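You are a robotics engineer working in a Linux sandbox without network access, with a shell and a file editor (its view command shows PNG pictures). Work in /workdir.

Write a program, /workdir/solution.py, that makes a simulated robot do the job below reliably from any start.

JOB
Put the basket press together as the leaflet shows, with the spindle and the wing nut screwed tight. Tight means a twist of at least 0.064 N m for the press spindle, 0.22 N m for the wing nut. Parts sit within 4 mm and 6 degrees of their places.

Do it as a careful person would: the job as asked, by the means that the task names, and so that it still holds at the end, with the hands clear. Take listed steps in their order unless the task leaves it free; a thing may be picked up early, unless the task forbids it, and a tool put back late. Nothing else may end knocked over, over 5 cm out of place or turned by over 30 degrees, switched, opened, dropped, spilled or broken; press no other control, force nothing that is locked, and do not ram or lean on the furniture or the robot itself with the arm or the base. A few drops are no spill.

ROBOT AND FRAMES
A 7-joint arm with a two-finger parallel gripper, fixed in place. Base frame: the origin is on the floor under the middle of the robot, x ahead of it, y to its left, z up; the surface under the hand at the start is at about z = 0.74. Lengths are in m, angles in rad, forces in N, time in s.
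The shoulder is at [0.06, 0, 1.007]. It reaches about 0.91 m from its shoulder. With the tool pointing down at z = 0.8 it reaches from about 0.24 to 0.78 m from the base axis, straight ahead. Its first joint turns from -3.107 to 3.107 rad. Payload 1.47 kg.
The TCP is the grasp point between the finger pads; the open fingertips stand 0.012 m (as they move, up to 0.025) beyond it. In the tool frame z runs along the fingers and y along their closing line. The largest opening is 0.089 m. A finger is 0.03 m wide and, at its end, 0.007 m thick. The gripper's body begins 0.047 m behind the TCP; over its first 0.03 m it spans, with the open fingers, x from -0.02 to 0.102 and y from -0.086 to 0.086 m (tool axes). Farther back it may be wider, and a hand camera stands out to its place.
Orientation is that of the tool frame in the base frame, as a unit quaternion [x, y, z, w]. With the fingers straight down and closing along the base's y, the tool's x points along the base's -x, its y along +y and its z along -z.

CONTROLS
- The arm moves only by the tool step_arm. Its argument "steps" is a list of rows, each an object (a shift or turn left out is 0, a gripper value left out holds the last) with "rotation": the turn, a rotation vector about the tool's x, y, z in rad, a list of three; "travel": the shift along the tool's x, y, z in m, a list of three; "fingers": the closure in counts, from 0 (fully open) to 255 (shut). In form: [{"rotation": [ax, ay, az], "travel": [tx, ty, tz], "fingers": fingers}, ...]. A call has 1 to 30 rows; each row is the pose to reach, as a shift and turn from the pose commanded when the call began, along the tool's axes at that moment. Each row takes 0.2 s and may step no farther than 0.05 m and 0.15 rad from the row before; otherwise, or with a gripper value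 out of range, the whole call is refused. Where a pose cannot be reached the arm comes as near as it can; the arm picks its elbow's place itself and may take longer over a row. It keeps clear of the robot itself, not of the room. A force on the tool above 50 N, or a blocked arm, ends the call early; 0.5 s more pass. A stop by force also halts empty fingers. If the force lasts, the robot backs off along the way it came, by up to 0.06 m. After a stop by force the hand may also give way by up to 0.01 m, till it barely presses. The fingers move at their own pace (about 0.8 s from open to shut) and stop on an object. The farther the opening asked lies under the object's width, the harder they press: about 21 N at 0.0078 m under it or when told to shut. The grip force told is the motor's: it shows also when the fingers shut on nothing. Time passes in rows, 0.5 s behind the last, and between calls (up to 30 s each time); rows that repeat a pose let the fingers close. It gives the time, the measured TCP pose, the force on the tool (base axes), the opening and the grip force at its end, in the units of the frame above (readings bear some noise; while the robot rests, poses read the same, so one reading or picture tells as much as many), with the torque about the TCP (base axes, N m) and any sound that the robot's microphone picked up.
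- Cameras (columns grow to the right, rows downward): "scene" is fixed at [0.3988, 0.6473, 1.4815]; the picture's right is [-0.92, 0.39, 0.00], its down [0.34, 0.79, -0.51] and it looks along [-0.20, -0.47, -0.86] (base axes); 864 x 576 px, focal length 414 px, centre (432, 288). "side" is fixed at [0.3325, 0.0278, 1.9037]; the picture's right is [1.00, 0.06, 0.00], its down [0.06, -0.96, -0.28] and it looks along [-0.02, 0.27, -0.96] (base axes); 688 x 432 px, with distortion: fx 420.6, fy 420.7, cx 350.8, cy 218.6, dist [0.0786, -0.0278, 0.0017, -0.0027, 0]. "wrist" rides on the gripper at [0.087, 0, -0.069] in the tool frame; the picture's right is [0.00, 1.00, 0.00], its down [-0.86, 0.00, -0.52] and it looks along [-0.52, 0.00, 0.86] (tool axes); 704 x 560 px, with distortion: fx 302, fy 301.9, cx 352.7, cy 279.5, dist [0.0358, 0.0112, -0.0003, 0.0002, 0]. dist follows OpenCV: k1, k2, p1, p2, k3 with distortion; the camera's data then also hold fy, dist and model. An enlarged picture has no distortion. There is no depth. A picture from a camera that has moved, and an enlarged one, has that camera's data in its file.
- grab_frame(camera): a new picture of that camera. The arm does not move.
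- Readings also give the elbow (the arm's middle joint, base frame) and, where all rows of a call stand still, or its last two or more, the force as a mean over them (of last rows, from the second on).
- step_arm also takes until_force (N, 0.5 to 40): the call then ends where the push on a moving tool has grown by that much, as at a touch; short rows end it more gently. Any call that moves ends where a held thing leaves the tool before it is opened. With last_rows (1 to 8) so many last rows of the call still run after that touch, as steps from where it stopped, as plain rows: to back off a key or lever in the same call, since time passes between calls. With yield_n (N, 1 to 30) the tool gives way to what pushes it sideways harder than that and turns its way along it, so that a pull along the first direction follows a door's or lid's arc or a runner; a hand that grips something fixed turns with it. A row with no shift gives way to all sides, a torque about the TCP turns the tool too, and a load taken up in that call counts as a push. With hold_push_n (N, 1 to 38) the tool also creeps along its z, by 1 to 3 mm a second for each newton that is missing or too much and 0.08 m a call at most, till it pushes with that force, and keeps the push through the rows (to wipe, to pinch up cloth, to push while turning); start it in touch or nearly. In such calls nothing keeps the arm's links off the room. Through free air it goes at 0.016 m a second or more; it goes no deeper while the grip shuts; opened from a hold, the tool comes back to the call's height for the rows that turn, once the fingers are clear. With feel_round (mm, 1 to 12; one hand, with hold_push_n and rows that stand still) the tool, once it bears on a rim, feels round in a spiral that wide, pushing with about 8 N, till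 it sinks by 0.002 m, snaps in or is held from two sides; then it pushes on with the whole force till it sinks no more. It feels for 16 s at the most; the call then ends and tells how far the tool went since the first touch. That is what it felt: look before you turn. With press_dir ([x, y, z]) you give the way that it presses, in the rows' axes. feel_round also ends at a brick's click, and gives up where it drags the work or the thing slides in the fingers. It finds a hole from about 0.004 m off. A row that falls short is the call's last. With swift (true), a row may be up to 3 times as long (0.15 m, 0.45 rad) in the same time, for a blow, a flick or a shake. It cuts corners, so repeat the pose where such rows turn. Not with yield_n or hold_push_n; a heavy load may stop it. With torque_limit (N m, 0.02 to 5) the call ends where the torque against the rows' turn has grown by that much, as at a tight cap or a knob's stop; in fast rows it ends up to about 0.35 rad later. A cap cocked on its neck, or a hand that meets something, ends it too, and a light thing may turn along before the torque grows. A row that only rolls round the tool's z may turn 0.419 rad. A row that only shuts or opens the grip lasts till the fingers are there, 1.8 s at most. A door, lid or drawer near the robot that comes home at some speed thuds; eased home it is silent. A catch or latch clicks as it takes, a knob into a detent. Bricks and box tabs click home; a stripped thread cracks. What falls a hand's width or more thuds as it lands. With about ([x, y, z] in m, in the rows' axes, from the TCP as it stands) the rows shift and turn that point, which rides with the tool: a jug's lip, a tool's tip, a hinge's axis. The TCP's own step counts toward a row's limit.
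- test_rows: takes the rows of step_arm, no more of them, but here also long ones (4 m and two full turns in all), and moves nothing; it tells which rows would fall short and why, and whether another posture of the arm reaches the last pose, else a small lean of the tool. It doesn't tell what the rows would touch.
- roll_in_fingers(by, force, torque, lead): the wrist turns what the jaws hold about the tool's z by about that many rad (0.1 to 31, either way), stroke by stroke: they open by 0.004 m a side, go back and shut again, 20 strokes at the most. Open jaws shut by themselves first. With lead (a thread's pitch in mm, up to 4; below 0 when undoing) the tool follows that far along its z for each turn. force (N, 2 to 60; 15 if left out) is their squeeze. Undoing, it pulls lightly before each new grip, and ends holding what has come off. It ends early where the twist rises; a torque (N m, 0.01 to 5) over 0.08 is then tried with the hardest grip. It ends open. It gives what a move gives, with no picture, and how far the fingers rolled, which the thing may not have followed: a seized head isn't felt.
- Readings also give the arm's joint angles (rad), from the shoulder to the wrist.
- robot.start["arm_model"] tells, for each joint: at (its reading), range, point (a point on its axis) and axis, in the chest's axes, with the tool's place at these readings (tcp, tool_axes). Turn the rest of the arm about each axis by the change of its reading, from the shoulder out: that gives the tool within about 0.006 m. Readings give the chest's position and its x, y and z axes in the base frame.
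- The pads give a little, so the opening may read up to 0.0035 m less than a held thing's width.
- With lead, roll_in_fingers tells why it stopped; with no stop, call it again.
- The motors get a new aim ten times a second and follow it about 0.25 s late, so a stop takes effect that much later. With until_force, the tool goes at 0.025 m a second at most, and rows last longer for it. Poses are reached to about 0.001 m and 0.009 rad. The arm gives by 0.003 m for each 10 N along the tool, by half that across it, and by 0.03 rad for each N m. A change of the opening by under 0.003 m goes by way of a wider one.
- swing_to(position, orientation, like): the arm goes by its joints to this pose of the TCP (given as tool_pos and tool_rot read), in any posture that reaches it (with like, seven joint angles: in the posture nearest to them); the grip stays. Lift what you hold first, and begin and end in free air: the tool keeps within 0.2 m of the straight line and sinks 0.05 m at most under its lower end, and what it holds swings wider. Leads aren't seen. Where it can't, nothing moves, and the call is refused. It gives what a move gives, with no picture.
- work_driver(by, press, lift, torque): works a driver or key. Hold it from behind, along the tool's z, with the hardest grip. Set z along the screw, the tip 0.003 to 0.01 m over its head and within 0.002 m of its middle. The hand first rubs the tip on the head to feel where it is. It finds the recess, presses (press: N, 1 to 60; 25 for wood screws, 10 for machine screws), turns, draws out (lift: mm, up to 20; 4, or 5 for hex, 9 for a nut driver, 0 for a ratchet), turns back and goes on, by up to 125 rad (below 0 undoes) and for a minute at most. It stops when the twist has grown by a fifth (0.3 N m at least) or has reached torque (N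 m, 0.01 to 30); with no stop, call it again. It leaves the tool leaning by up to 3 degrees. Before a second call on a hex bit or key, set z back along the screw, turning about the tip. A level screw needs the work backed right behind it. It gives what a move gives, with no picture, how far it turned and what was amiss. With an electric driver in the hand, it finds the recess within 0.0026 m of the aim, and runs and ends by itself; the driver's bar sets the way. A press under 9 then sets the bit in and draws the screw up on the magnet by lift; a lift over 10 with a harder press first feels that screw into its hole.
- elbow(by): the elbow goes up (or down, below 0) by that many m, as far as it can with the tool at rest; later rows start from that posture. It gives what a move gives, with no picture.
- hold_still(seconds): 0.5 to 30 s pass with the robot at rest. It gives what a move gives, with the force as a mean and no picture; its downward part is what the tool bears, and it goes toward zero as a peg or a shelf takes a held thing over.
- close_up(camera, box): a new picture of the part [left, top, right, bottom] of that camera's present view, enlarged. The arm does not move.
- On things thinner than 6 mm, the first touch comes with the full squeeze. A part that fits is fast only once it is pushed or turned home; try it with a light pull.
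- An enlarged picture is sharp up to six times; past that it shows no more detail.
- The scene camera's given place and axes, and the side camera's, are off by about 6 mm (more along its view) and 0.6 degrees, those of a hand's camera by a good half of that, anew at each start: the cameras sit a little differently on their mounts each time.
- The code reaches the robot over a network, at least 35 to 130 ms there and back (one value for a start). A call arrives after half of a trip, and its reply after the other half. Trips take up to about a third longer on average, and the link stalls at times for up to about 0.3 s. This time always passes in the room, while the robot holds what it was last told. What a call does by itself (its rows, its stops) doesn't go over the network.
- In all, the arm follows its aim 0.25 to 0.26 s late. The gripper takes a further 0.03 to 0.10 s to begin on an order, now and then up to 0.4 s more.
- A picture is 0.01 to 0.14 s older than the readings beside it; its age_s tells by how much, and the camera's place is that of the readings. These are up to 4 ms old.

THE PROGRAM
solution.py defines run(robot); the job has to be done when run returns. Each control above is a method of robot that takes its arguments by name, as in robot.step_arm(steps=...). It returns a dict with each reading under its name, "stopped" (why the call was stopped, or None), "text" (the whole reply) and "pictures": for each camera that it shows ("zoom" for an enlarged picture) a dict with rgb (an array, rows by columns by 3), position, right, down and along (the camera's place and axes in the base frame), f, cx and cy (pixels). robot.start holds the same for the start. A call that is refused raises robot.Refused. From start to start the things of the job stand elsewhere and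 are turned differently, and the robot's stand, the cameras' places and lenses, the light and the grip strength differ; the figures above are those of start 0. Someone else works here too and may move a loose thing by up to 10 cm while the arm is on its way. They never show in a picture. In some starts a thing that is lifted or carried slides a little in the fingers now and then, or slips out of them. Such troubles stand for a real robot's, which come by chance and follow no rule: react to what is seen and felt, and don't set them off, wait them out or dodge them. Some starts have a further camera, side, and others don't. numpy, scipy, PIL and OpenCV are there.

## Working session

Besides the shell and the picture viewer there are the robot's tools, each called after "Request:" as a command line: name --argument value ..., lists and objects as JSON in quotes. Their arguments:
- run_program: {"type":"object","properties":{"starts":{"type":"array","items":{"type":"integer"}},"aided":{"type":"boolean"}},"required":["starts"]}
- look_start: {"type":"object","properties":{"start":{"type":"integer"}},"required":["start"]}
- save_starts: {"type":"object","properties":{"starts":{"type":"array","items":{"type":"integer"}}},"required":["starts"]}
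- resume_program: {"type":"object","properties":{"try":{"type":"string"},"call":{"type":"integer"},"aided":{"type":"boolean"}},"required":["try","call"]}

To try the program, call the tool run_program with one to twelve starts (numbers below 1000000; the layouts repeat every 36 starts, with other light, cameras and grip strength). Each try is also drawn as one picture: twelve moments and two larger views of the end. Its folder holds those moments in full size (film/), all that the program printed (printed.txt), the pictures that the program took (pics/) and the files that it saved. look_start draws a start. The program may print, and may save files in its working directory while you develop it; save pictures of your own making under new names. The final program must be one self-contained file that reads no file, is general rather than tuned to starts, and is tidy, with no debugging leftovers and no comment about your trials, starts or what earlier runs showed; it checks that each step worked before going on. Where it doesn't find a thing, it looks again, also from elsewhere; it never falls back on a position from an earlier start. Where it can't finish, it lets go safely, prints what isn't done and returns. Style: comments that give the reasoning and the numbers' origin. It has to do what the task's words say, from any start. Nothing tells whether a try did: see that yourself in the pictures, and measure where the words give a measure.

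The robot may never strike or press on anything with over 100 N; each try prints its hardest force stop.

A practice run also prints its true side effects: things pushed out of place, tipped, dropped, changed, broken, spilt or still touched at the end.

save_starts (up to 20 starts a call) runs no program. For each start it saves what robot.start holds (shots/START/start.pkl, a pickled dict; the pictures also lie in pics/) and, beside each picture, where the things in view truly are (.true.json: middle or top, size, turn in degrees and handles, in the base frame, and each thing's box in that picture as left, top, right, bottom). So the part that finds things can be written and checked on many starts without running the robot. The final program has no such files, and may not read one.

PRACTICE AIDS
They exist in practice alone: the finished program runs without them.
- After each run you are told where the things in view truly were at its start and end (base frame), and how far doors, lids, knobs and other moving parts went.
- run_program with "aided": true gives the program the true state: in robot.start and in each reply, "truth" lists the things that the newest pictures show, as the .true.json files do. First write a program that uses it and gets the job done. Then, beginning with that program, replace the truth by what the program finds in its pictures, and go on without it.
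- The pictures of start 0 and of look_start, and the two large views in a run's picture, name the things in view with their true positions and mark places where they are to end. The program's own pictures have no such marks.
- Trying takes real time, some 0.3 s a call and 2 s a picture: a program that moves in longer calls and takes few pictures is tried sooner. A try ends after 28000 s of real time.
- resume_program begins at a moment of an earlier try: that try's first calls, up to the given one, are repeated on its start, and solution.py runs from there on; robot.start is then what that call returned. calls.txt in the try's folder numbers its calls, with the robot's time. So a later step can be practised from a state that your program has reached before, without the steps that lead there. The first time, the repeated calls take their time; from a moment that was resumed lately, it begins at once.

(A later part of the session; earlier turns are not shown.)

```bash
cd /workdir; cat dev/src/30_vision.py dev/src/40_bench.py
```

```text
# ---------------------------------------------------------------------------
# Seeing: colours say roughly where a part is, its edges say exactly
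# ---------------------------------------------------------------------------

FAINT = 0.012      # the weakest edge that counts, in log brightness a pixel: some three times the grain


class View:
    """A picture of the wrist camera. error (shift, turn) is how the camera really sits on its mount."""

    def __init__(self, picture, width, error):
        axes = np.array([picture['right'], picture['down'], picture['along']]).T
        self.told = pose(picture['position'], Rotation.from_matrix(axes).as_matrix())
        self.tool = self.told @ inverse(MOUNT)
        self.f = picture['f']
        self.centre = np.array([picture['cx'], picture['cy']]) - 0.5
        self.size = np.array(picture['rgb'].shape[1::-1])
        self.hand = (finger_solids(round(width, 3), LINKS_AS_SEEN) + PALM_AS_SEEN).at(self.tool)
        # Logarithms make the light's strength and cast mere offsets; the 10 calms the grain in dark places.
        self.rgb = cv2.GaussianBlur(picture['rgb'].astype('f4'), (0, 0), 0.8) + 10
        red, green, blue = np.log(self.rgb).transpose(2, 0, 1)
        self.image = np.dstack([(red + green + blue) / 3, red - green, green - blue])
        self.slopes, self.colours = {}, None
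        self.correct(error)

    def correct(self, error):
        self.camera = self.told @ pose(error[:3], Rotation.from_rotvec(error[3:]).as_matrix())
        self.eye = self.camera[:3, 3]

    def pixels(self, points):
        local = (points - self.eye) @ self.camera[:3, :3]
        return local[..., :2] / np.maximum(local[..., 2:], 1e-3) * self.f + self.centre

    def shows(self, pixels):
        return ((pixels > 3) & (pixels < self.size - 4)).all(-1)

    def scale(self, point):
        """Pixels to the metre at this point."""
        return self.f / max(0.03, (point - self.eye) @ self.camera[:3, 2])

    def normals(self, edges):
        along = self.pixels(edges[..., :3] + 1e-4 * edges[..., 3:6]) - self.pixels(edges[..., :3])
        return along[..., ::-1] * [-1, 1] / (length(along)[..., None] + 1e-12)

    def octave(self, point, blur):
        """The octave of blur that comes nearest to so many metres at this point."""
        return int(np.clip(np.round(np.log2(blur * self.scale(point))), 0, 3))

    def slope(self, octave):
        """The structure tensor (xx, xy, yy) of the picture, blurred by 2 ** octave pixels."""
        if octave not in self.slopes:
            image = cv2.GaussianBlur(self.image, (0, 0), 2.0 ** octave)
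            down, right = np.gradient(image * 2.0 ** octave, axis=(0, 1))
            tensor = np.dstack([(right * right).sum(2), (right * down).sum(2), (down * down).sum(2)])
            self.slopes[octave] = cv2.GaussianBlur(tensor, (0, 0), 0.7 * 2.0 ** octave)
        return self.slopes[octave]

    def mask(self, solids, grown):
        """The pixels that these solids cover, and so many more all round."""
        mask = np.zeros(self.size[::-1], 'u1')
        for corners in solids.corners():
            if ((corners - self.eye) @ self.camera[:3, 2]).min() > 0:
                cv2.fillConvexPoly(mask, cv2.convexHull(np.clip(self.pixels(corners), -1e4, 1e4).astype('i4')), 1)
        return cv2.dilate(mask, np.ones((2 * grown + 1,) * 2)) > 0


def sample(image, pixels):
    """The image at these pixels (an array with one or two leading axes), 0 outside."""
    grid = np.atleast_3d(pixels.astype('f4').T).T if pixels.ndim < 3 else pixels.astype('f4')
    values = cv2.remap(image, np.ascontiguousarray(grid), None, cv2.INTER_LINEAR)
    return values.reshape(pixels.shape[:-1] + image.shape[2:])


def seen_edges(shape, T, view, others):
    """The part's edges (in its own frame) that the view shows when it stands at T."""
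    edges = shape.edges_from(apply(inverse(T), view.eye))
    edges = edges[view.shows(view.pixels(apply(T, edges[:, :3])))]
    if not len(edges):
        return edges
    return edges[~(shape.solids.at(T) + others + view.hand).hide(apply(T, edges[:, :3]), view.eye)]


def edges_in(views, shape, T, others):
    """Pairs of a view and the edges that it shows, for the views that show any."""
    seen = [(view, seen_edges(shape, T, view, others)) for view in views]
    return [(view, edges) for view, edges in seen if len(edges)]


def find_edges(view, edges, within):
    """For each edge sample, the offset (pixels, along its normal) and strength of the picture's edge there."""
    pixels, normals = view.pixels(edges[:, :3]), view.normals(edges)
    steps = np.arange(-within - 3, within + 3.01, 0.5)
    across = pixels[:, None] + steps[:, None] * normals[:, None]
    along = normals[:, None, ::-1] * [-1, 1]
    # Plain values here: on logarithms a blurred edge would seem shifted to its dark side.
    profile = sum(sample(view.rgb, across + k * along) for k in (-1.5, 0, 1.5))
    profile /= profile.mean(1, keepdims=True) + 1e-6
    light = profile.mean(2)
    strength = length(np.gradient(np.dstack([light, 1.5 * np.diff(profile)]), 0.5, axis=1))
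    ridge = gaussian_filter1d(light, 1.5, axis=1) - gaussian_filter1d(light, 4, axis=1)
    strength = np.where(edges[:, 6:] > 0, np.maximum(ridge, 0), strength)
    left, middle, right = strength[:, :-2], strength[:, 1:-1], strength[:, 2:]
    steps = steps[1:-1]
    peaks = (middle >= left) & (middle >= right) & (abs(steps) <= within)
    best = (np.sqrt(middle) * peaks * np.exp(-0.5 * (steps / within) ** 2)).argmax(1)[:, None]
    a, b, c, peak = (np.take_along_axis(x, best, 1)[:, 0] for x in (left, middle, right, peaks))
    offset = steps[best[:, 0]] + 0.5 * np.clip(0.5 * (a - c) / (a - 2 * b + c - 1e-9), -1, 1)
    return pixels + offset[:, None] * normals, normals, b * peak * view.shows(pixels)


def nudged(T, step, frame):
    """T shifted and turned by step: six numbers, along and about the axes of frame."""
    return frame @ pose(step[:3], Rotation.from_rotvec(step[3:6]).as_matrix()) @ inverse(frame) @ T


def agreement(view, edges, shifts, octave):
    """For each shift and edge sample, how well the picture has an edge of that direction there (-1 to 1).

    It saturates, so a faint edge counts nearly as a strong one, and grain or clutter gives 0 on average.
    """
    xx, xy, yy = sample(view.slope(octave), view.pixels(edges[None, :, :3] + shifts[:, None])).transpose(2, 0, 1)
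    x, y = view.normals(edges).T
    return (2 * (x * x * xx + 2 * x * y * xy + y * y * yy) - xx - yy) / (xx + yy + (2 * FAINT) ** 2)


def search(shape, T, views, others, ranges, frame=None, step=0.002):
    """Try all poses on a grid within six ranges of T; the one whose edges lie best on the pictures'."""
    frame = pose(T[:3, 3]) if frame is None else frame
    extent = apply(inverse(frame) @ T, shape.edges[:, :3])
    levers = [1, 1, 1] + [length(np.cross(axis, extent)).max() for axis in np.eye(3)]
    grids = [np.linspace(low, high, 2 * int(np.ceil((high - low) / 2 * lever / step)) + 1)
             for (low, high), lever in zip(spans(ranges), levers)]
    shifts = np.array(list(itertools.product(*grids[:3]))) @ frame[:3, :3].T
    seen = [(view, edges[::1 + len(edges) // 400]) for view, edges in edges_in(views, shape, T, others)]
    best, best_score = T, 0
    for turns in itertools.product(*grids[3:]):
        turned, score = nudged(T, np.r_[0, 0, 0, turns], frame), np.zeros(len(shifts))
        for view, edges in seen:
            score += agreement(view, moved(edges, turned), shifts, view.octave(T[:3, 3], 0.6 * step)).sum(1)
        if score.max() > best_score:
            best, best_score = shifted(turned, shifts[score.argmax()]), score.max()
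    return best


def support_of(shape, T, seen):
    """How well the pictures bear out the edges seen of a part at T: 0 for none, 1 for all of them."""
    scores = [agreement(view, moved(edges, T), np.zeros((1, 3)), view.octave(T[:3, 3], shape.blur))[0]
              for view, edges in seen]
    return sum(score.sum() for score in scores) / max(25, sum(map(len, scores)))


def refine(shape, T, views, others, free, frame=None, within=0.003, error=None):
    """Fit the part's edges to the pictures. free says how far each of the pose's six numbers may well be off.

    Returns the pose and its support. With error (changed in place), the camera's seat on its mount is fitted too.
    """
    frame = pose(T[:3, 3]) if frame is None else frame
    spreads = np.r_[free, [0.005] * 3 + [0.01] * 3] if error is not None else np.array(free, float)
    used = np.flatnonzero(spreads)
    total = np.zeros(len(spreads))

    def misses(step, found):
        if error is not None:
            for view in views:
                view.correct(error + step[6:])
        moved_to = nudged(T, step, frame)
        return np.concatenate([((view.pixels(apply(moved_to, edges[:, :3])) - pixels) * normals).sum(1)
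                               for (view, edges), (pixels, normals, _) in zip(seen, found)])

    for share in (1, 0.7, 0.5, 0.35, 0.25, 0.2, 0.2):
        if share in (1, 0.5):
            seen = edges_in(views, shape, T, others)
        if not seen:
            return T, 0.0
        widths = [max(1.5, share * within * view.scale(T[:3, 3])) for view, _ in seen]
        found = [find_edges(view, moved(edges, T), width) for (view, edges), width in zip(seen, widths)]
        strong = np.concatenate([strength > FAINT for _, _, strength in found])
        width = np.concatenate([np.full(len(edges), w) for (_, edges), w in zip(seen, widths)])
        miss = misses(0 * total, found)
        slopes = np.array([(misses(1e-6 * np.eye(len(total))[i], found) - miss) / 1e-6 for i in used]).T
        prior = np.diag(4 / spreads[used] ** 2)      # neighbouring samples err alike, so each counts for less
        step = np.zeros(len(total))
        for _ in range(5):
            weights = strong / (1 + ((miss + slopes @ step[used]) / (0.35 * width)) ** 2)
            step[used] = -np.linalg.solve(slopes.T @ (slopes * weights[:, None]) + prior,
                                          slopes.T @ (weights * miss) + prior @ total[used])
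        T, total = nudged(T, step, frame), total + step
        if error is not None:
            error += step[6:]
    return T, support_of(shape, T, seen)


def likeliest(fits, gain):
    """Of these fits, the likeliest first, a later one is believed only if its support is better by gain."""
    return fits[np.argmax([support - k * gain for k, (_, support) in enumerate(fits)])]


def colours_of(view, table):
    """How much each pixel looks like each of the kit's colours, from its tint against the table's.

    In log(R/G), log(G/B) from the table's: red paint (0.5 and up, 0.1), brass (0.2, 0.5 and up), oak
    (0.35, 0.4), pale wood (0.19, 0.2), floor and leaflet (0.12, 0.12 at most), steel (0, 0).
    """
    if view.colours is None:
        light, a, b = (view.image - np.r_[0, table].astype('f4')).transpose(2, 0, 1)
        hand = view.mask(view.hand, 4)
        tint = np.maximum(abs(a), abs(b))
        grey = ((tint < 0.04) & ~hand).astype('f4')
        grey *= abs(light - np.median(light[grey > 0] if grey.any() else light)) < 0.3
        span = (view.size // 8 | 1).tolist()
        lighter = light - cv2.blur(light * grey, span) / (cv2.blur(grey, span) + 1e-6)
        red, yellow = ramp(a - b, 0.18, 0.3), ramp(b - a, 0.14, 0.26)
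        warm = np.minimum(a, b) * (1 - red) * (1 - yellow)
        # A thread's shading runs both along and across it; a seam's or an edge's only across.
        xx, xy, yy = cv2.GaussianBlur(view.slope(0), (0, 0), 1.5).transpose(2, 0, 1)
        crossed = np.sqrt(np.maximum(xx + yy - np.hypot(xx - yy, 2 * xy), 0) / 2)
        view.colours = dict(
            seen=~hand, red=red, yellow=yellow, wood=ramp(warm, 0.115, 0.15), brown=ramp(warm, 0.21, 0.27),
            bright=ramp(lighter, 0.06, 0.16) * ramp(-tint, -0.13, -0.09),
            dark=ramp(-lighter, 0.1, 0.4) * ramp(-tint, -0.13, -0.09),
            rough=ramp(crossed, 0.4 * FAINT, 0.9 * FAINT) * ramp(-tint, -0.13, -0.09),
            bare=ramp(-tint, -0.06, -0.04) * (abs(lighter) < 0.25))
        view.colours = {name: (values * ~hand).astype('f4') for name, values in view.colours.items()}
    return view.colours


CELL = 0.003       # of the maps of the table
MAP_X, MAP_Y = np.arange(-0.3, 1.15, CELL), np.arange(-1.0, 1.1, CELL)     # all that the arm could reach in front


def map_of(views, table, colour, z, hiding):
    """The mean of a colour over the views, on the level plane at z, where the hiding solids don't cover it."""
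    points = np.dstack(np.meshgrid(MAP_X, MAP_Y, [z], indexing='ij')).reshape(len(MAP_X), len(MAP_Y), 3)
    total, count = 0, 0
    for view in views:
        colours = colours_of(view, table)
        seen = colours['seen'] * ~view.mask(hiding, 3)
        values = sample(np.dstack([colours[colour] * seen, seen]), view.pixels(points))
        total, count = total + values[..., 0], count + values[..., 1]
    return total / np.maximum(count, 0.5)


def candidates(shape, views, table, hiding, likely, count=4):
    """Poses at which the part's colour fills its outline and stops there: (score, pose), the best first.

    likely weighs the map's cells.
    """
    colour = map_of(views, table, shape.colour, TABLE + shape.face, hiding)
    steps = np.arange(-int(shape.radius / CELL) - 8, int(shape.radius / CELL) + 9) * CELL
    cells = np.array(list(itertools.product(steps, steps, [0])))
    yaws = np.arange(0, shape.period, max(0.1, 0.008 / shape.radius)) if 0 < shape.period <= PI else [0.0]
    scores = []
    for yaw in yaws:
        gap = shape.outline.at(spin(yaw)).distance(cells).reshape(len(steps), -1)
        inside, around = gap < 0.001, (gap > 0.007) & (gap < 0.02)
        scores.append(cv2.filter2D(colour, -1, inside / inside.sum() - around / around.sum()))
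    score, turned = np.max(scores, 0) * likely, np.argmax(scores, 0)
    found = []
    while len(found) < count and score.max() > 0.2:
        i, j = np.unravel_index(score.argmax(), score.shape)
        found.append((score[i, j], upright((MAP_X[i], MAP_Y[j], TABLE), yaws[turned[i, j]])))
        score[np.hypot(MAP_X[:, None] - MAP_X[i], MAP_Y - MAP_Y[j]) < min(shape.radius + 0.01, 0.07)] = 0
    return found


# ---------------------------------------------------------------------------
# What stands where
# ---------------------------------------------------------------------------

class Thing:
    """A part, the rack or the stand.

    seat is its pose in its base (a thing, the arm, or None for the table), depth how far it sticks in there.
    """

    def __init__(self, name, shape):
        self.name, self.shape = name, shape
        self.put(None)

    @property
    def known(self):
        return self.seat is not None and (not isinstance(self.base, Thing) or self.base.known)

    @property
    def pose(self):
        return self.seat if self.base is None else self.base.pose @ self.seat

    def put(self, seat, base=None, depth=0.0):
        self.seat, self.base, self.depth = seat, base, depth


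SURE = 0.5         # support above which a part is there: parts give 0.6 to 0.9, clutter up to about 0.45
SEATED_PLAY = [0.0015, 0.0015, 0.003, 0.03, 0.03, 0.03]        # how far a part in its seat may well be off
VOXEL = 5 * CELL


def by_shoulder(shape, T, views):
    """A fallen stave looks alike from both ends but for its shoulder: turn T to where that shows."""
    edges = shape.edges
    marks = edges[(edges[:, 2] > shape.height - 0.001) & (abs(edges[:, 0] + 0.044) < 0.0055)]
    shifts = np.outer(np.linspace(-0.002, 0.002, 9), T[:3, 0])
    ends = [T, T @ spin(PI)]
    scores = [sum(agreement(view, moved(marks, end), shifts, 0).sum(1) for view in views).max() for end in ends]
    log('ends', len(marks), len(views), *scores)  #dev
    return ends[np.argmax(scores)]


class Bench:
    """All that is known of the table: the kit, and the room that other things take up."""

    def __init__(self):
        self.pan, self.rack, self.stand = Thing('pan', PAN), Thing('rack', RACK), Thing('stand', STAND)
        self.disc, self.hoop = Thing('drain disc', DISC), Thing('hoop', HOOP)
        self.follower, self.spindle = Thing('follower', FOLLOWER), Thing('spindle', SPINDLE)
        self.washer, self.nut = Thing('washer', WASHER), Thing('wing nut', NUT)
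        self.blocks = [Thing('block', BLOCK) for _ in range(2)]
        self.staves = [Thing('stave', STAVE) for _ in RACK_HOLES]
        for stave, hole in zip(self.staves, RACK_HOLES):
            stave.put(pose((*hole, RACK_FLOOR)), self.rack, RACK_TOP - RACK_FLOOR)
        self.spindle.put(pose(STAND_FLOOR * UP), self.stand, STAND_TOP - STAND_FLOOR)
        # Large things first: once they are found, their colour can't be taken for a smaller one's.
        self.things = [self.pan, self.rack, self.follower, self.stand, self.hoop, self.disc, self.nut, self.washer,
                       *self.blocks, self.spindle, *self.staves]
        self.tint = self.table = self.room = None

    def within(self, thing):
        return [other for other in self.things if other.base is thing]

    def solids(self, *but):
        return joined(thing.shape.solids.at(thing.pose) for thing in self.things
                      if thing.known and thing not in but and thing.base not in but)

    def whole(self, thing):
        """The shape of a thing with all that it holds."""
        shape = copy.copy(thing.shape)
        for part in self.within(thing):
            shape.solids = shape.solids + part.shape.solids.at(part.seat)
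            shape.edges = np.vstack([shape.edges, moved(part.shape.edges, part.seat)])
            shape.flanks = [*shape.flanks, *(flank + part.seat[2, 3] * np.array([0, 1, 0, 1])
                                             for flank in part.shape.flanks)]
        return shape

    def fit(self, thing, T, views, within, rise=0.0):
        """The best pose near T of a thing that stands on the table, and its support."""
        shape, others = self.whole(thing), self.solids(thing)
        seen = edges_in(views, shape, T, others)
        views = [view for view, _ in sorted(seen, key=lambda pair: -len(pair[1]) * pair[0].scale(T[:3, 3]))[:3]]
        turns = shape.period / 2 if thing is self.nut else min(within / shape.radius, shape.period / 2)
        T = search(shape, T, views, others, [within, within, 0, 0, 0, turns])
        if rise:
            T = search(shape, T, views, others, [0.006, 0.006, rise, 0, 0, 0])
        free = [0.004, 0.004, rise, 0, 0, turns]
        if shape.standing is STAVE and thing.shape in FALLEN:
            T = by_shoulder(shape, refine(shape, T, views, others, free)[0], views)
        return refine(shape, T, views, others, free)

    def fit_held(self, thing, view, hold):
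        """The pose of a held part that reaches so far into the fingers, and its support.

        Between the pads it can slide down and swing about the closing line; the nut can also turn on its hub.
        A slide toward the camera would hardly show, so none is looked for.
        """
        T, shape, others = view.tool @ thing.seat, thing.shape, self.solids(thing)
        jaws = upright(view.tool[:3, 3], np.arctan2(view.tool[1, 1], view.tool[0, 1]) - PI / 2)
        if thing is self.nut:
            T = search(shape, T, [view], others, [0, 0, 0, 0, 0, 0.6], T)
        slid = search(shape, T, [view], others, [0, 0, (-hold, 0.008), 0, 0, 0], jaws, 0.001)
        swung = search(shape, T, [view], others, [0, 0, (-hold, 0.008), 0, 0.3, 0], jaws)
        swung = search(shape, swung, [view], others, [0, 0, 0.004, 0, 0.04, 0], jaws, 0.001)
        return likeliest([refine(shape, start, [view], others, [0.001, 0.001, 0.003, 0.01, 0.05, 0.01], jaws, 0.002)
                          for start in (T, slid, swung)], 0.03)

    def fit_seated(self, thing, views, turns=0.0):
        """The pose of a part that was set into its seat, and its support. It may have stuck higher up, or askew."""
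        T, shape, others = thing.pose, thing.shape, self.solids(thing)
        T = search(shape, T, views, others, [0, 0, 0, 0, 0, turns])
        stuck = search(shape, T, views, others, [0, 0, (0.004, np.clip(thing.depth, 0.02, 0.06)), 0, 0, 0], step=0.001)
        askew = search(shape, T, views, others, [0, 0, (0.002, 0.02), 0.14, 0.14, 0])
        return likeliest([refine(shape, start, views, others, SEATED_PLAY) for start in (T, stuck, askew)], 0.06)

    def by_spout(self, T, views):
        """The pan looks the same every 30 degrees but for its spout: turn T to where that shows red."""
        spout = list(itertools.product((0.112, 0.118), (-0.008, 0, 0.008), [0.052]))
        return max((T @ spin(k * PI / 6) for k in range(12)), key=lambda T: sum(
            sample(colours_of(view, self.tint)['red'], view.pixels(apply(T, spout))).sum() for view in views))

    def best_match(self, thing, views):
        """The likeliest pose of a thing all over these views and its support; None and 0 if nothing will do."""
        others, best, most = self.solids(thing), (None, 0), 0
        enough = 0.85 * SURE if thing is self.spindle else SURE        # grey on grey, its outline is faint from afar
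        # Once the table has been mapped, what seems to lie off it counts for less.
        likely = 1 if self.table is None else cv2.resize(0.5 + 0.5 * (self.table > 0), (len(MAP_Y), len(MAP_X)))
        for score, T in candidates(thing.shape, views, self.tint, others, likely):
            T, support = self.fit(thing, T, views, 0.01)
            if thing is self.pan:
                T = search(PAN, T, views, others, [0.002, 0.002, 0, 0, 0, PI / 12])
                T, support = self.fit(thing, self.by_spout(T, views), views, 0.004)
            log('cand', round(thing.shape.height, 3), score, support, T[:2, 3], yaw_of(T)) if thing.shape.standing in (STAVE, SPINDLE) and support > 0.3 else None  #dev
            if support > enough and support + score > most and others.gap(thing.shape.solids.at(T)) > -0.004:
                best, most = (T, support), support + score
        return best

    def spot(self, thing, views):
        """Look for a thing on the table, standing or fallen. Sets its shape and pose and tells whether it was found."""
        before, standing, matches = thing.shape, thing.shape.standing, {}
        for shape in [standing, *FALLEN]:
            if shape.standing is standing and shape is not SPINDLE:        # that can't stand by itself
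                thing.shape = shape
                matches[shape] = self.best_match(thing, views)
        shape = max(matches, key=lambda shape: matches[shape][1])
        T, support = matches[shape]
        thing.shape = shape if support else before
        if support:
            thing.put(T)
        return support > 0

    def calibrate(self, views):
        """How the camera sits on its mount: so that views from all sides agree on the pan."""
        first, marks = self.pan.pose, PAN.edges[::12, :3]
        fits = [(view, *self.fit(self.pan, first, [view], 0.02, rise=0.016)) for view in views]
        fits = [(view, view.pixels(apply(T, marks))) for view, T, support in fits if support > SURE]
        if len(fits) < 4:
            return None

        def placed(x):
            return first @ upright((x[6], x[7], 0), x[8])

        def misses(x):
            for view in views:
                view.correct(x[:6])
            return np.concatenate([view.pixels(apply(placed(x), marks)) - pixels for view, pixels in fits]).ravel()

        x = least_squares(misses, np.zeros(9), x_scale=0.01, loss='soft_l1').x
        error = x[:6].copy()
        T, support = refine(PAN, placed(x), [view for view, _ in fits], Solids(), [0.003, 0.003, 0, 0, 0, 0.03],
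                            error=error)
        for view in views:
            view.correct(error)
        self.pan.put(self.by_spout(T, views))
        return error if support > SURE else None

    def take_tint(self, views):
        """The table's tint, from all round the pan."""
        around = apply(self.pan.pose, np.vstack([circle(radius, 0)[:, :3] for radius in (0.14, 0.16, 0.18)]))
        pixels = [(view, view.pixels(around)) for view in views]
        self.tint = np.median(np.vstack([sample(view.image, u)[view.shows(u), 1:] for view, u in pixels]), 0)
        for view in views:
            view.colours = None

    def map_room(self, views):
        """Whatever stands on the table and is no part of the kit: the room through which no view sees either."""
        kit = self.solids()
        heights = TABLE + np.arange(0.005, 0.45, VOXEL)
        voxels = np.stack(np.meshgrid(MAP_X[::5], MAP_Y[::5], heights, indexing='ij'), -1)
        free, seen = False, False
        for view in views:
            colours = colours_of(view, self.tint)
            table = cv2.medianBlur((colours['bare'] > 0.5).astype('u1'), 9)      # drops seams and grain
            clear = np.maximum(table, view.mask(kit, int(0.012 * view.scale(self.pan.pose[:3, 3]))) * colours['seen'])
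            pixels = view.pixels(voxels.reshape(len(voxels), -1, 3))
            free = free | (sample(clear.astype('f4'), pixels) > 0.5).reshape(voxels.shape[:3])
            seen = seen | (sample(colours['seen'], view.pixels(voxels[:, :, 0])) > 0.5)
        bare = map_of(views, self.tint, 'bare', TABLE, kit)[::5, ::5] > 0.5
        _, labels = cv2.connectedComponents(cv2.morphologyEx(bare.astype('u1'), cv2.MORPH_OPEN, np.ones((3, 3))))
        cells = np.argwhere(labels == np.bincount(labels[labels > 0]).argmax())
        top = np.zeros(bare.shape, 'u1')
        cv2.fillConvexPoly(top, cv2.boxPoints(cv2.minAreaRect(cells[:, ::-1].astype('f4'))).round().astype('i4'), 1)
        # The outermost 4 cm are left out, lest the floor beyond the edge be taken for a thing on the table.
        taken = np.logical_and.accumulate(~free, 2) & (seen & (distance_transform_edt(top) * VOXEL > 0.04))[..., None]
        self.room = (distance_transform_edt(~taken) - 0.5) * VOXEL
        self.table = distance_transform_edt(top * free[..., 0]) * VOXEL

    def room_at(self, points):
        """How far these points are from things that are no part of the kit."""
        return map_coordinates(self.room, ((points - [MAP_X[0], MAP_Y[0], TABLE + 0.005]) / VOXEL).T,
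                               order=1, mode='nearest')
```

```bash
cd /workdir; cat dev/src/50_arm.py dev/src/60_plan.py
```

```text
# ---------------------------------------------------------------------------
# Moving
# ---------------------------------------------------------------------------

LEAST_SLACK = 0.008     # a fully stretched arm is clumsy
MOST_ROLL = 2.3         # of the hand against the arm: the last joint's 3.1 rad, less what the elbow's swing takes
MOST_LEAN = 1.1


class Mishap(Exception):
    """A step went wrong; it may be tried again."""


def eased(T, pivot):
    """T, or if the arm can't reach that, T leaning outward about pivot (tool frame) till it can."""
    frame = upright(apply(T, pivot), polar(T[:3, 3])[1])
    for _ in range(100):
        if slack(T) >= LEAST_SLACK:
            break
        T = nudged(T, np.r_[0, 0, 0, 0, -0.008, 0], frame)
    return T


def straight(A, B):
    """Poses close together on the straight way from A to B."""
    step = np.r_[(inverse(A) @ B)[:3, 3], rotvec(inverse(A) @ B)]
    count = int(max(length(step[:3]) / 0.001, length(step[3:]) / 0.01)) + 1
    return [nudged(A, step * k / count, A) for k in range(1, count + 1)]


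def swung(corners, pitch):
    """Poses about pitch apart on the way through these corners that the arm's joints like best."""
    path = [corners[0]]
    for a, b in zip(*(map(to_joint_like, some) for some in (corners, corners[1:]))):
        count = int(max(length((b - a)[:3] * [1, max(a[0], b[0]), 1]), 0.25 * length((b - a)[3:])) / pitch) + 1
        path += [from_joint_like(c) for c in np.linspace(a, b, count + 1)[1:]]
    return path


class Arm:
    def __init__(self, robot):
        self.robot = robot
        self.error = np.zeros(6)       # how the camera sits on its mount
        self.bias = np.zeros(3)        # of the pose readings against the camera's place, by which all is measured
        self.pivot = np.zeros(3)       # the foot of what is held, in the tool frame
        self.read(robot.start)

    def read(self, reply):
        self.reply, self.width = reply, reply['gripper_width']
        self.told = pose(reply['tool_pos'], Rotation.from_quat(reply['tool_rot']).as_matrix())

    def call(self, control, **arguments):
        """Use a control that gives readings. Tells why the call was stopped, if it was."""
        try:
            self.read(getattr(self.robot, control)(**arguments))
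        except self.robot.Refused as refusal:
            raise Mishap(str(refusal)) from refusal
        return self.reply.get('stopped')

    @property
    def pose(self):
        return shifted(self.told, self.bias)

    def step(self, rows, **how):
        """Rows as poses in the tool frame."""
        steps = [dict(travel=row[:3, 3].tolist(), rotation=rotvec(row).tolist()) for row in rows]
        return self.call('step_arm', steps=steps, **how)

    def follow(self, path, pace=0.045, **how):
        """Go along a path of close poses, in rows as long as pace and the robot allow."""
        while path:
            path, rows = straight(self.pose, path[0]) + path[1:], [self.pose]
            while path and len(rows) <= 30:
                T = path.pop(0)
                if not path or not close(rows[-1], path[0], pace, 0.135):
                    rows.append(T)
            if self.step([inverse(rows[0]) @ T for T in rows[1:]], **how):
                return self.reply['stopped']
            if not close(rows[-1], self.pose, 0.015, 0.08):
                return 'the arm fell short'
        return None

    def line(self, *corners, pace=0.02, **how):
        path = [T for A, B in zip((self.pose, *corners), corners) for T in straight(A, B)]
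        return self.follow([eased(T, self.pivot) for T in path], pace, **how)

    def lift(self, by, **how):
        return self.line(shifted(self.pose, by * UP), **how)

    def settle(self, T):
        """A move ends 1 to 3 mm off; go after what is left."""
        for _ in range(3):
            left = inverse(self.pose) @ eased(T, self.pivot)
            if length(apply(left, self.pivot) - self.pivot) < 0.0005 and length(rotvec(left)) < 0.006:
                break
            self.line(T)

    def roll(self, angle, lead=0.0, pace=0.41, **how):
        """Turn about the tool's own z, which may go 0.419 rad a row, and advance by lead for each turn."""
        angles = np.linspace(0, angle, int(abs(angle) / pace) + 2)[1:]
        return self.step([upright(lead * one / (2 * PI) * UP, one) for one in angles], **how)

    def unwind(self):
        """Turn the last joint back to the middle of its range."""
        return self.roll(-self.reply['joint angles'][6])

    def press(self, force, **how):
        """Push straight down with this force for a second."""
        return self.step([np.eye(4)] * 5, hold_push_n=force, press_dir=(-self.pose[2, :3]).tolist(), **how)

    def fingers(self, width):
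        counts = int(round(255 * (1 - np.clip(width / OPEN, 0, 1))))
        self.call('step_arm', steps=[dict(fingers=counts)])

    def untangle(self, empty):
        """A wrist that is bent backward may come forward by half a turn of the forearm, and then meets its stop.

        So an empty hand is brought back to the usual posture by the joints, high above everything; a hand
        that holds something only when it has come to that.
        """
        joints = self.reply['joint angles']
        if (any if empty else all)([abs(joints[4]) > PI / 2, joints[5] < 0.2]):
            self.lift(max(0.01, 1.17 - self.pose[2, 3]))
            heading = polar(self.pose[:3, 3])[1]
            T = hand_pose(cartesian(0.5, heading, 1.2), heading)
            log('swing from', np.array(joints), np.array(self.reply['joint angles']))  #dev
            self.call('swing_to', position=T[:3, 3].tolist(), orientation=Rotation.from_matrix(T[:3, :3]).as_quat().tolist(),
                      like=[heading, 0, 0, 1.6, 0, 1.6, 0])
            log('swung to', np.array(self.reply['joint angles']), self.reply['stopped'])  #dev

    def raise_elbow(self):
        """The arm lets its elbow drift aside, which uses up the wrist's roll and brings the forearm low."""
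        if forearm_line(self.pose)[-1, 2] - self.reply['elbow'][2] > 0.025:
            self.call('elbow', by=0.3)

    def look(self, points=None):
        """A picture of the wrist camera, enlarged round these points, or whole."""
        low, high = np.zeros(2), np.array(PICTURE, float)
        if points is not None:
            local = apply(inverse(self.pose @ MOUNT), points)
            pixels = np.clip(local[:, :2] / np.maximum(local[:, 2:], 0.02) * FOCUS + high / 2, low, high)
            size = high * np.clip(((np.ptp(pixels, axis=0) + 60) / high).max(), 0.4, 1)
            low = np.clip((pixels.min(0) + pixels.max(0) - size) / 2, 0, high - size)
            high = low + size
        reply = self.robot.close_up(camera='wrist', box=[int(edge) for edge in (*low, *high)])
        view = View(reply['pictures']['zoom'], self.width, self.error)
        self.bias = view.tool[:3, 3] - self.told[:3, 3]
        return view


# ---------------------------------------------------------------------------
# Choosing grips and ways
# ---------------------------------------------------------------------------

# seat: the tool in the part's frame; width: of the part there; opening: of the jaws beforehand;
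# skew: by so much the part will turn as the jaws close; cost: how much worse it is than the part's best grips.
Grip = collections.namedtuple('Grip', 'seat width opening skew cost', defaults=[0.0, 0.0])
# seat: the part in the frame of base (None: the table); depth: from so far above its seat something guides it;
# short: it may be let go so far above its seat, and slides down the rest.
Goal = collections.namedtuple('Goal', 'base seat depth short', defaults=[0.0, 0.0])

LET_GO = 0.007      # by so much the jaws open to let go: more than the pads' give, less than the staves' spacing

STRIDE = 0.025      # between the poses at which a way is checked

ALL_ROUND = np.arange(24) * PI / 12
TILTS = np.radians([0, 4, 8, 14, 20, 28, 36, 44, 52, 60])


def grips_at(xy, yaws, width, floor, tilts=(*TILTS, *-TILTS[1:6]), play=0.009, cost=0.0):
    """Grips with the pads on the part at xy, and the fingers' lowest corner at floor above its underside.

    The pads are set by a point 11 mm behind the fingertips, so that a leaning hand too has the part
    well within them. play is the room on each side before they close.
    """
    grips = []
    for yaw, tilt in itertools.product(yaws, tilts):
        T = hand_pose((*xy, floor + 0.011 * np.cos(tilt) + 0.015 * abs(np.sin(tilt))), yaw, tilt)
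        grips.append(Grip(T @ pose((0.011 - fingertip(width)) * UP), width, width + 2 * play, cost=cost))
    return grips


def wall_grips(radius, width, floor):
    """Grips across a round wall; its curve adds to the width that flat pads meet."""
    return [grip for angle in ALL_ROUND for grip in grips_at(
        radius * level(angle)[:2], [angle - PI / 2, angle + PI / 2], width + 0.015 ** 2 / (2 * radius), floor)]


def raising_grips(shape):
    """For a fallen part: aslant, so that the hand leans the other way once it stands; mid-way, lest it swing."""
    ways = [(0, [0.65, 0.78, 0.9])]
    if shape.standing is STAVE:        # from this side, the long spindle would point at the camera and hide its foot
        ways.append((PI, [-0.49]))
    return [grip for x in (0, -0.015) for yaw, tilts in ways
            for grip in grips_at((x, 0), [yaw], shape.width, 0.002, tilts, play=0.007)]


# Each part is taken as low as the fingers may go, both where it stands and where it belongs.
GRIPS = {
    DISC: grips_at((0, 0), ALL_ROUND, 0.028, 0.005),
    # Low down, the fingers' links pass a neighbour only if they are set off from it; between two they must stay above.
    STAVE: [grip for x, floor, cost in ((0.004, 0.048, 0), (-0.004, 0.048, 0), (0, 0.069, 0.4))
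            for grip in grips_at((x, 0), [0, PI], 0.012, floor, cost=cost)],
    # By an ear; with the ring behind the fingers, the camera sees little of it.
    HOOP: [grip for ear, yaw, cost in ((-1, 0, 0), (1, PI, 0), (-1, PI, 0.5), (1, 0, 0.5))
           for grip in grips_at((ear * 0.0865, 0), [yaw], 0.014, 0.002, cost=cost)],
    FOLLOWER: grips_at((0, 0), ALL_ROUND, 0.042, 0.054),
    SPINDLE: grips_at((0, 0), ALL_ROUND, 0.016, 0.14),
    BLOCK: grips_at((0, 0), ALL_ROUND, 0.052, 0.003),
    WASHER: grips_at((0, 0), ALL_ROUND, 0.038, 0.002),
    NUT: grips_at((0, 0), [0, PI], 0.030, 0.005),
    **{shape: raising_grips(shape) for shape in FALLEN},
}
# Good enough to bring a part to a better place, though not to fit it.
FETCHING = {
    **{shape: [grip for x in (0, -0.02, 0.02, -0.04, 0.04)
               for grip in grips_at((x, 0), [0, PI], shape.width, 0.002, play=0.005, cost=10 * abs(x))] for shape in FALLEN},
    HOOP: wall_grips(0.0667, 0.003, 0.002),
    NUT: [grip._replace(opening=OPEN, skew=skew, cost=0.1 * abs(skew))
          for grip in GRIPS[NUT] for skew in (-0.9, -0.6, -0.3, 0.3, 0.6, 0.9)],
}


def pose_of(goal):
    return goal.seat if goal.base is None else goal.base.pose @ goal.seat


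def strain(T, rise):
    """How ill it suits the arm to work at T and up to rise above it; infinite if it can't."""
    lean, roll = PI - lean_of(T), abs(roll_of(T))
    spare = min(slack(T), slack(shifted(T, rise * UP)))
    if spare < LEAST_SLACK or roll > MOST_ROLL or lean > MOST_LEAN or polar(wrist_of(T))[0] < 0.12:
        return np.inf
    return lean + 0.03 * roll ** 2 + 0.1 * ramp(-spare, -0.025, -LEAST_SLACK)


def clearances(bench, kit, hand, T):
    """How far the hand at T and the forearm keep from the kit, and from other things."""
    hand, forearm = hand.at(T), forearm_line(T)
    return (min(kit.gap(hand), kit.distance(forearm).min() - 0.06, forearm[:, 2].min() - TABLE - 0.055),
            min(bench.room_at(hand.skin).min(), bench.room_at(forearm).min() - 0.06))


def way_to(bench, kit, hand, pivot, start, end, laden):
    """Corners of a way up, across and down: the lowest on which all keeps well clear, if need be nearer the robot."""
    # No way can keep farther from other things than its ends do.
    allowed = np.array([0, max(0, 0.035 - min(clearances(bench, kit, hand, T)[1] for T in (start, end)))])

    def clear(T, floor=TABLE):
        T = eased(T, pivot)
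        return min(*(allowed + clearances(bench, kit, hand, T)), apply(T, hand.skin)[:, 2].min() - floor)

    best, most, lowest = None, -np.inf, max(start[2, 3], end[2, 3])
    for top, inward in itertools.product(lowest + np.arange(0, max(0.01, 1.2 - lowest), STRIDE), (0, 0.06, 0.13)):
        a, b = (to_joint_like(at_height(T, top)) for T in (start, end))
        corners = [a + share * (b - a) for share in (0, 0.15, 0.85, 1)]
        for corner in corners[1:3]:
            corner[0] = min(corner[0], max(0.4, corner[0] - inward))
        across, least = swung([from_joint_like(corner) for corner in corners], STRIDE), np.inf
        for T in across:
            least = min(least, clear(T))
            if least < most + 0.003:
                break
        else:
            best, most = across, least
        if most > 0.018:
            break
    if laden:
        # A part that is carried low has not far to fall: climb only for what is in the way, a stride ahead, at 45 degrees.
        heights, top = [start[2, 3]], best[0][2, 3]
        for T in best:
            heights.append(next((z for z in np.arange(heights[-1], top, 0.01)
                                 if clear(at_height(T, z), TABLE + 0.02) > STRIDE), top))
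        ahead = np.r_[heights[2:], top]
        best = [at_height(T, (ahead[k:] - STRIDE * np.arange(len(ahead) - k)).max()) for k, T in enumerate(best)]
    return [start, *best, end]


def free_spots(bench, thing, keep_off=None):
    """Goals on bare table, as far from all else and as easy to reach as may be."""
    kit, body = bench.solids(thing), 0.7 * thing.shape.radius      # ears and wings can be turned to where there is room
    cells = np.stack(np.meshgrid(MAP_X[::5], MAP_Y[::5], [TABLE], indexing='ij'), -1)[bench.table > body + 0.025, 0]
    reach = length(cells[:, :2] - SHOULDER[:2])
    room = np.minimum(kit.distance(cells + 0.01 * UP), bench.room_at(cells)) - body
    score = np.minimum(room, 0.1) - 0.5 * np.maximum(reach - 0.6, 0)
    usable = (reach > 0.33) & (reach < 0.74) & (room > 0.012)
    if keep_off:
        usable &= length(cells - keep_off.pose[:3, 3]) > 0.25       # so far back even a leaning hand passes above
    spots = []
    while len(spots) < 6 and usable.any():
        spots.append(cells[np.where(usable, score, -np.inf).argmax()])
        usable &= length(cells - spots[-1]) > 0.05
    seats = [upright(spot, yaw) for spot in spots for yaw in ALL_ROUND[::2]]
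    return [Goal(None, seat) for seat in seats if kit.gap(thing.shape.solids.at(seat)) > 0.008]


class Plan:
    """Chooses how to move a part, as things stand or as if some were not there."""

    def __init__(self, bench, thing, *absent):
        self.bench, self.thing, self.kit = bench, thing, bench.solids(thing, *absent)
        self.known = {}

    def once(self, function, T, *more):
        key = (function, np.round(T, 4).tobytes(), *more)
            self.known[key] = function(T, *more)

    def crowding(self, T, width):
        """How tight it is for the hand to come down to T; infinite if it would touch the kit or the table.

        Other things are known only roughly, so they make a pose dear but never rule it out.
        """
        if HAND.at(T).skin[:, 2].min() < TABLE + 0.008:
            return np.inf
        hand = HAND + finger_solids(round(width, 3))
        gap, room = np.min([clearances(self.bench, self.kit, hand, shifted(T, rise * UP))
                            for rise in (0, 0.015, 0.04, 0.08)], 0)
        return np.inf if gap < 0.001 else 0.6 * ramp(-gap, -0.012, 0) ** 2 + 3 * ramp(-room, -0.03, 0.03) ** 2

    def best(self, start, grips, goals, suits=lambda goal: True):
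        """The grip and the goal that suit the arm best, or None if none will do. Without a start, the part is held."""
        options, places = [], [shifted(pose_of(goal), goal.short * UP) for goal in goals]
        for grip in grips:
            take = start and pose_of(start) @ spin(grip.skew) @ grip.seat
            first = strain(take, start.depth) + grip.cost if start else 0
            if first < np.inf:
                options += [(first + self.once(strain, place @ grip.seat, goal.depth - goal.short), grip, take, k)
                            for k, (goal, place) in enumerate(zip(goals, places))]
        best, least, suited = None, np.inf, functools.lru_cache(None)(lambda k: suits(goals[k]))
        for cost, grip, take, k in sorted(options, key=lambda option: option[0]):
            if cost >= least:
                break
            if start:
                cost += self.once(self.crowding, take, grip.opening)
            if cost < least:
                cost += self.once(self.crowding, places[k] @ grip.seat, grip.width + LET_GO)
            if cost < least and suited(k):
                best, least = (grip, goals[k]), cost
        return best

    def can_take(self, place):
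        shape = self.thing.shape
        return self.best(place, GRIPS[shape] + FETCHING.get(shape, []), [place])

    def holders(self):
        """The free places in the stand or the rack for a part of this kind."""
        bench, shape = self.bench, self.thing.shape
        if shape.standing is SPINDLE:
            goals = [Goal(bench.stand, upright(STAND_FLOOR * UP, yaw), STAND_TOP - STAND_FLOOR) for yaw in ALL_ROUND]
        else:
            holes = [upright((*hole, RACK_FLOOR), yaw) for hole in RACK_HOLES for yaw in (0, PI)]
            goals = [Goal(bench.rack, hole, RACK_TOP - RACK_FLOOR) for hole in holes
                     if all(apart(hole, other.seat) > 0.01 for other in bench.within(bench.rack))]
        return [goal._replace(seat=goal.seat @ inverse(shape.rest)) for goal in goals]

    def stopovers(self):
        """Places where the part can be set down, to take it anew."""
        return self.holders() if self.thing.shape in (STAVE, SPINDLE) else free_spots(self.bench, self.thing)

    def first_leg(self, goals):
        """A grip and one of these goals; or, where no grip serves both ends, a place on the way to change it."""
        thing, grips = self.thing, GRIPS[self.thing.shape]
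        start = Goal(thing.base, thing.seat, thing.depth)
        if thing.shape in FALLEN:          # it is stood up in its holder first
            goals = self.holders()
        return self.best(start, grips, goals) or self.best(
            start, grips + FETCHING.get(thing.shape, []), self.stopovers(), lambda stop: self.best(stop, grips, goals))
```

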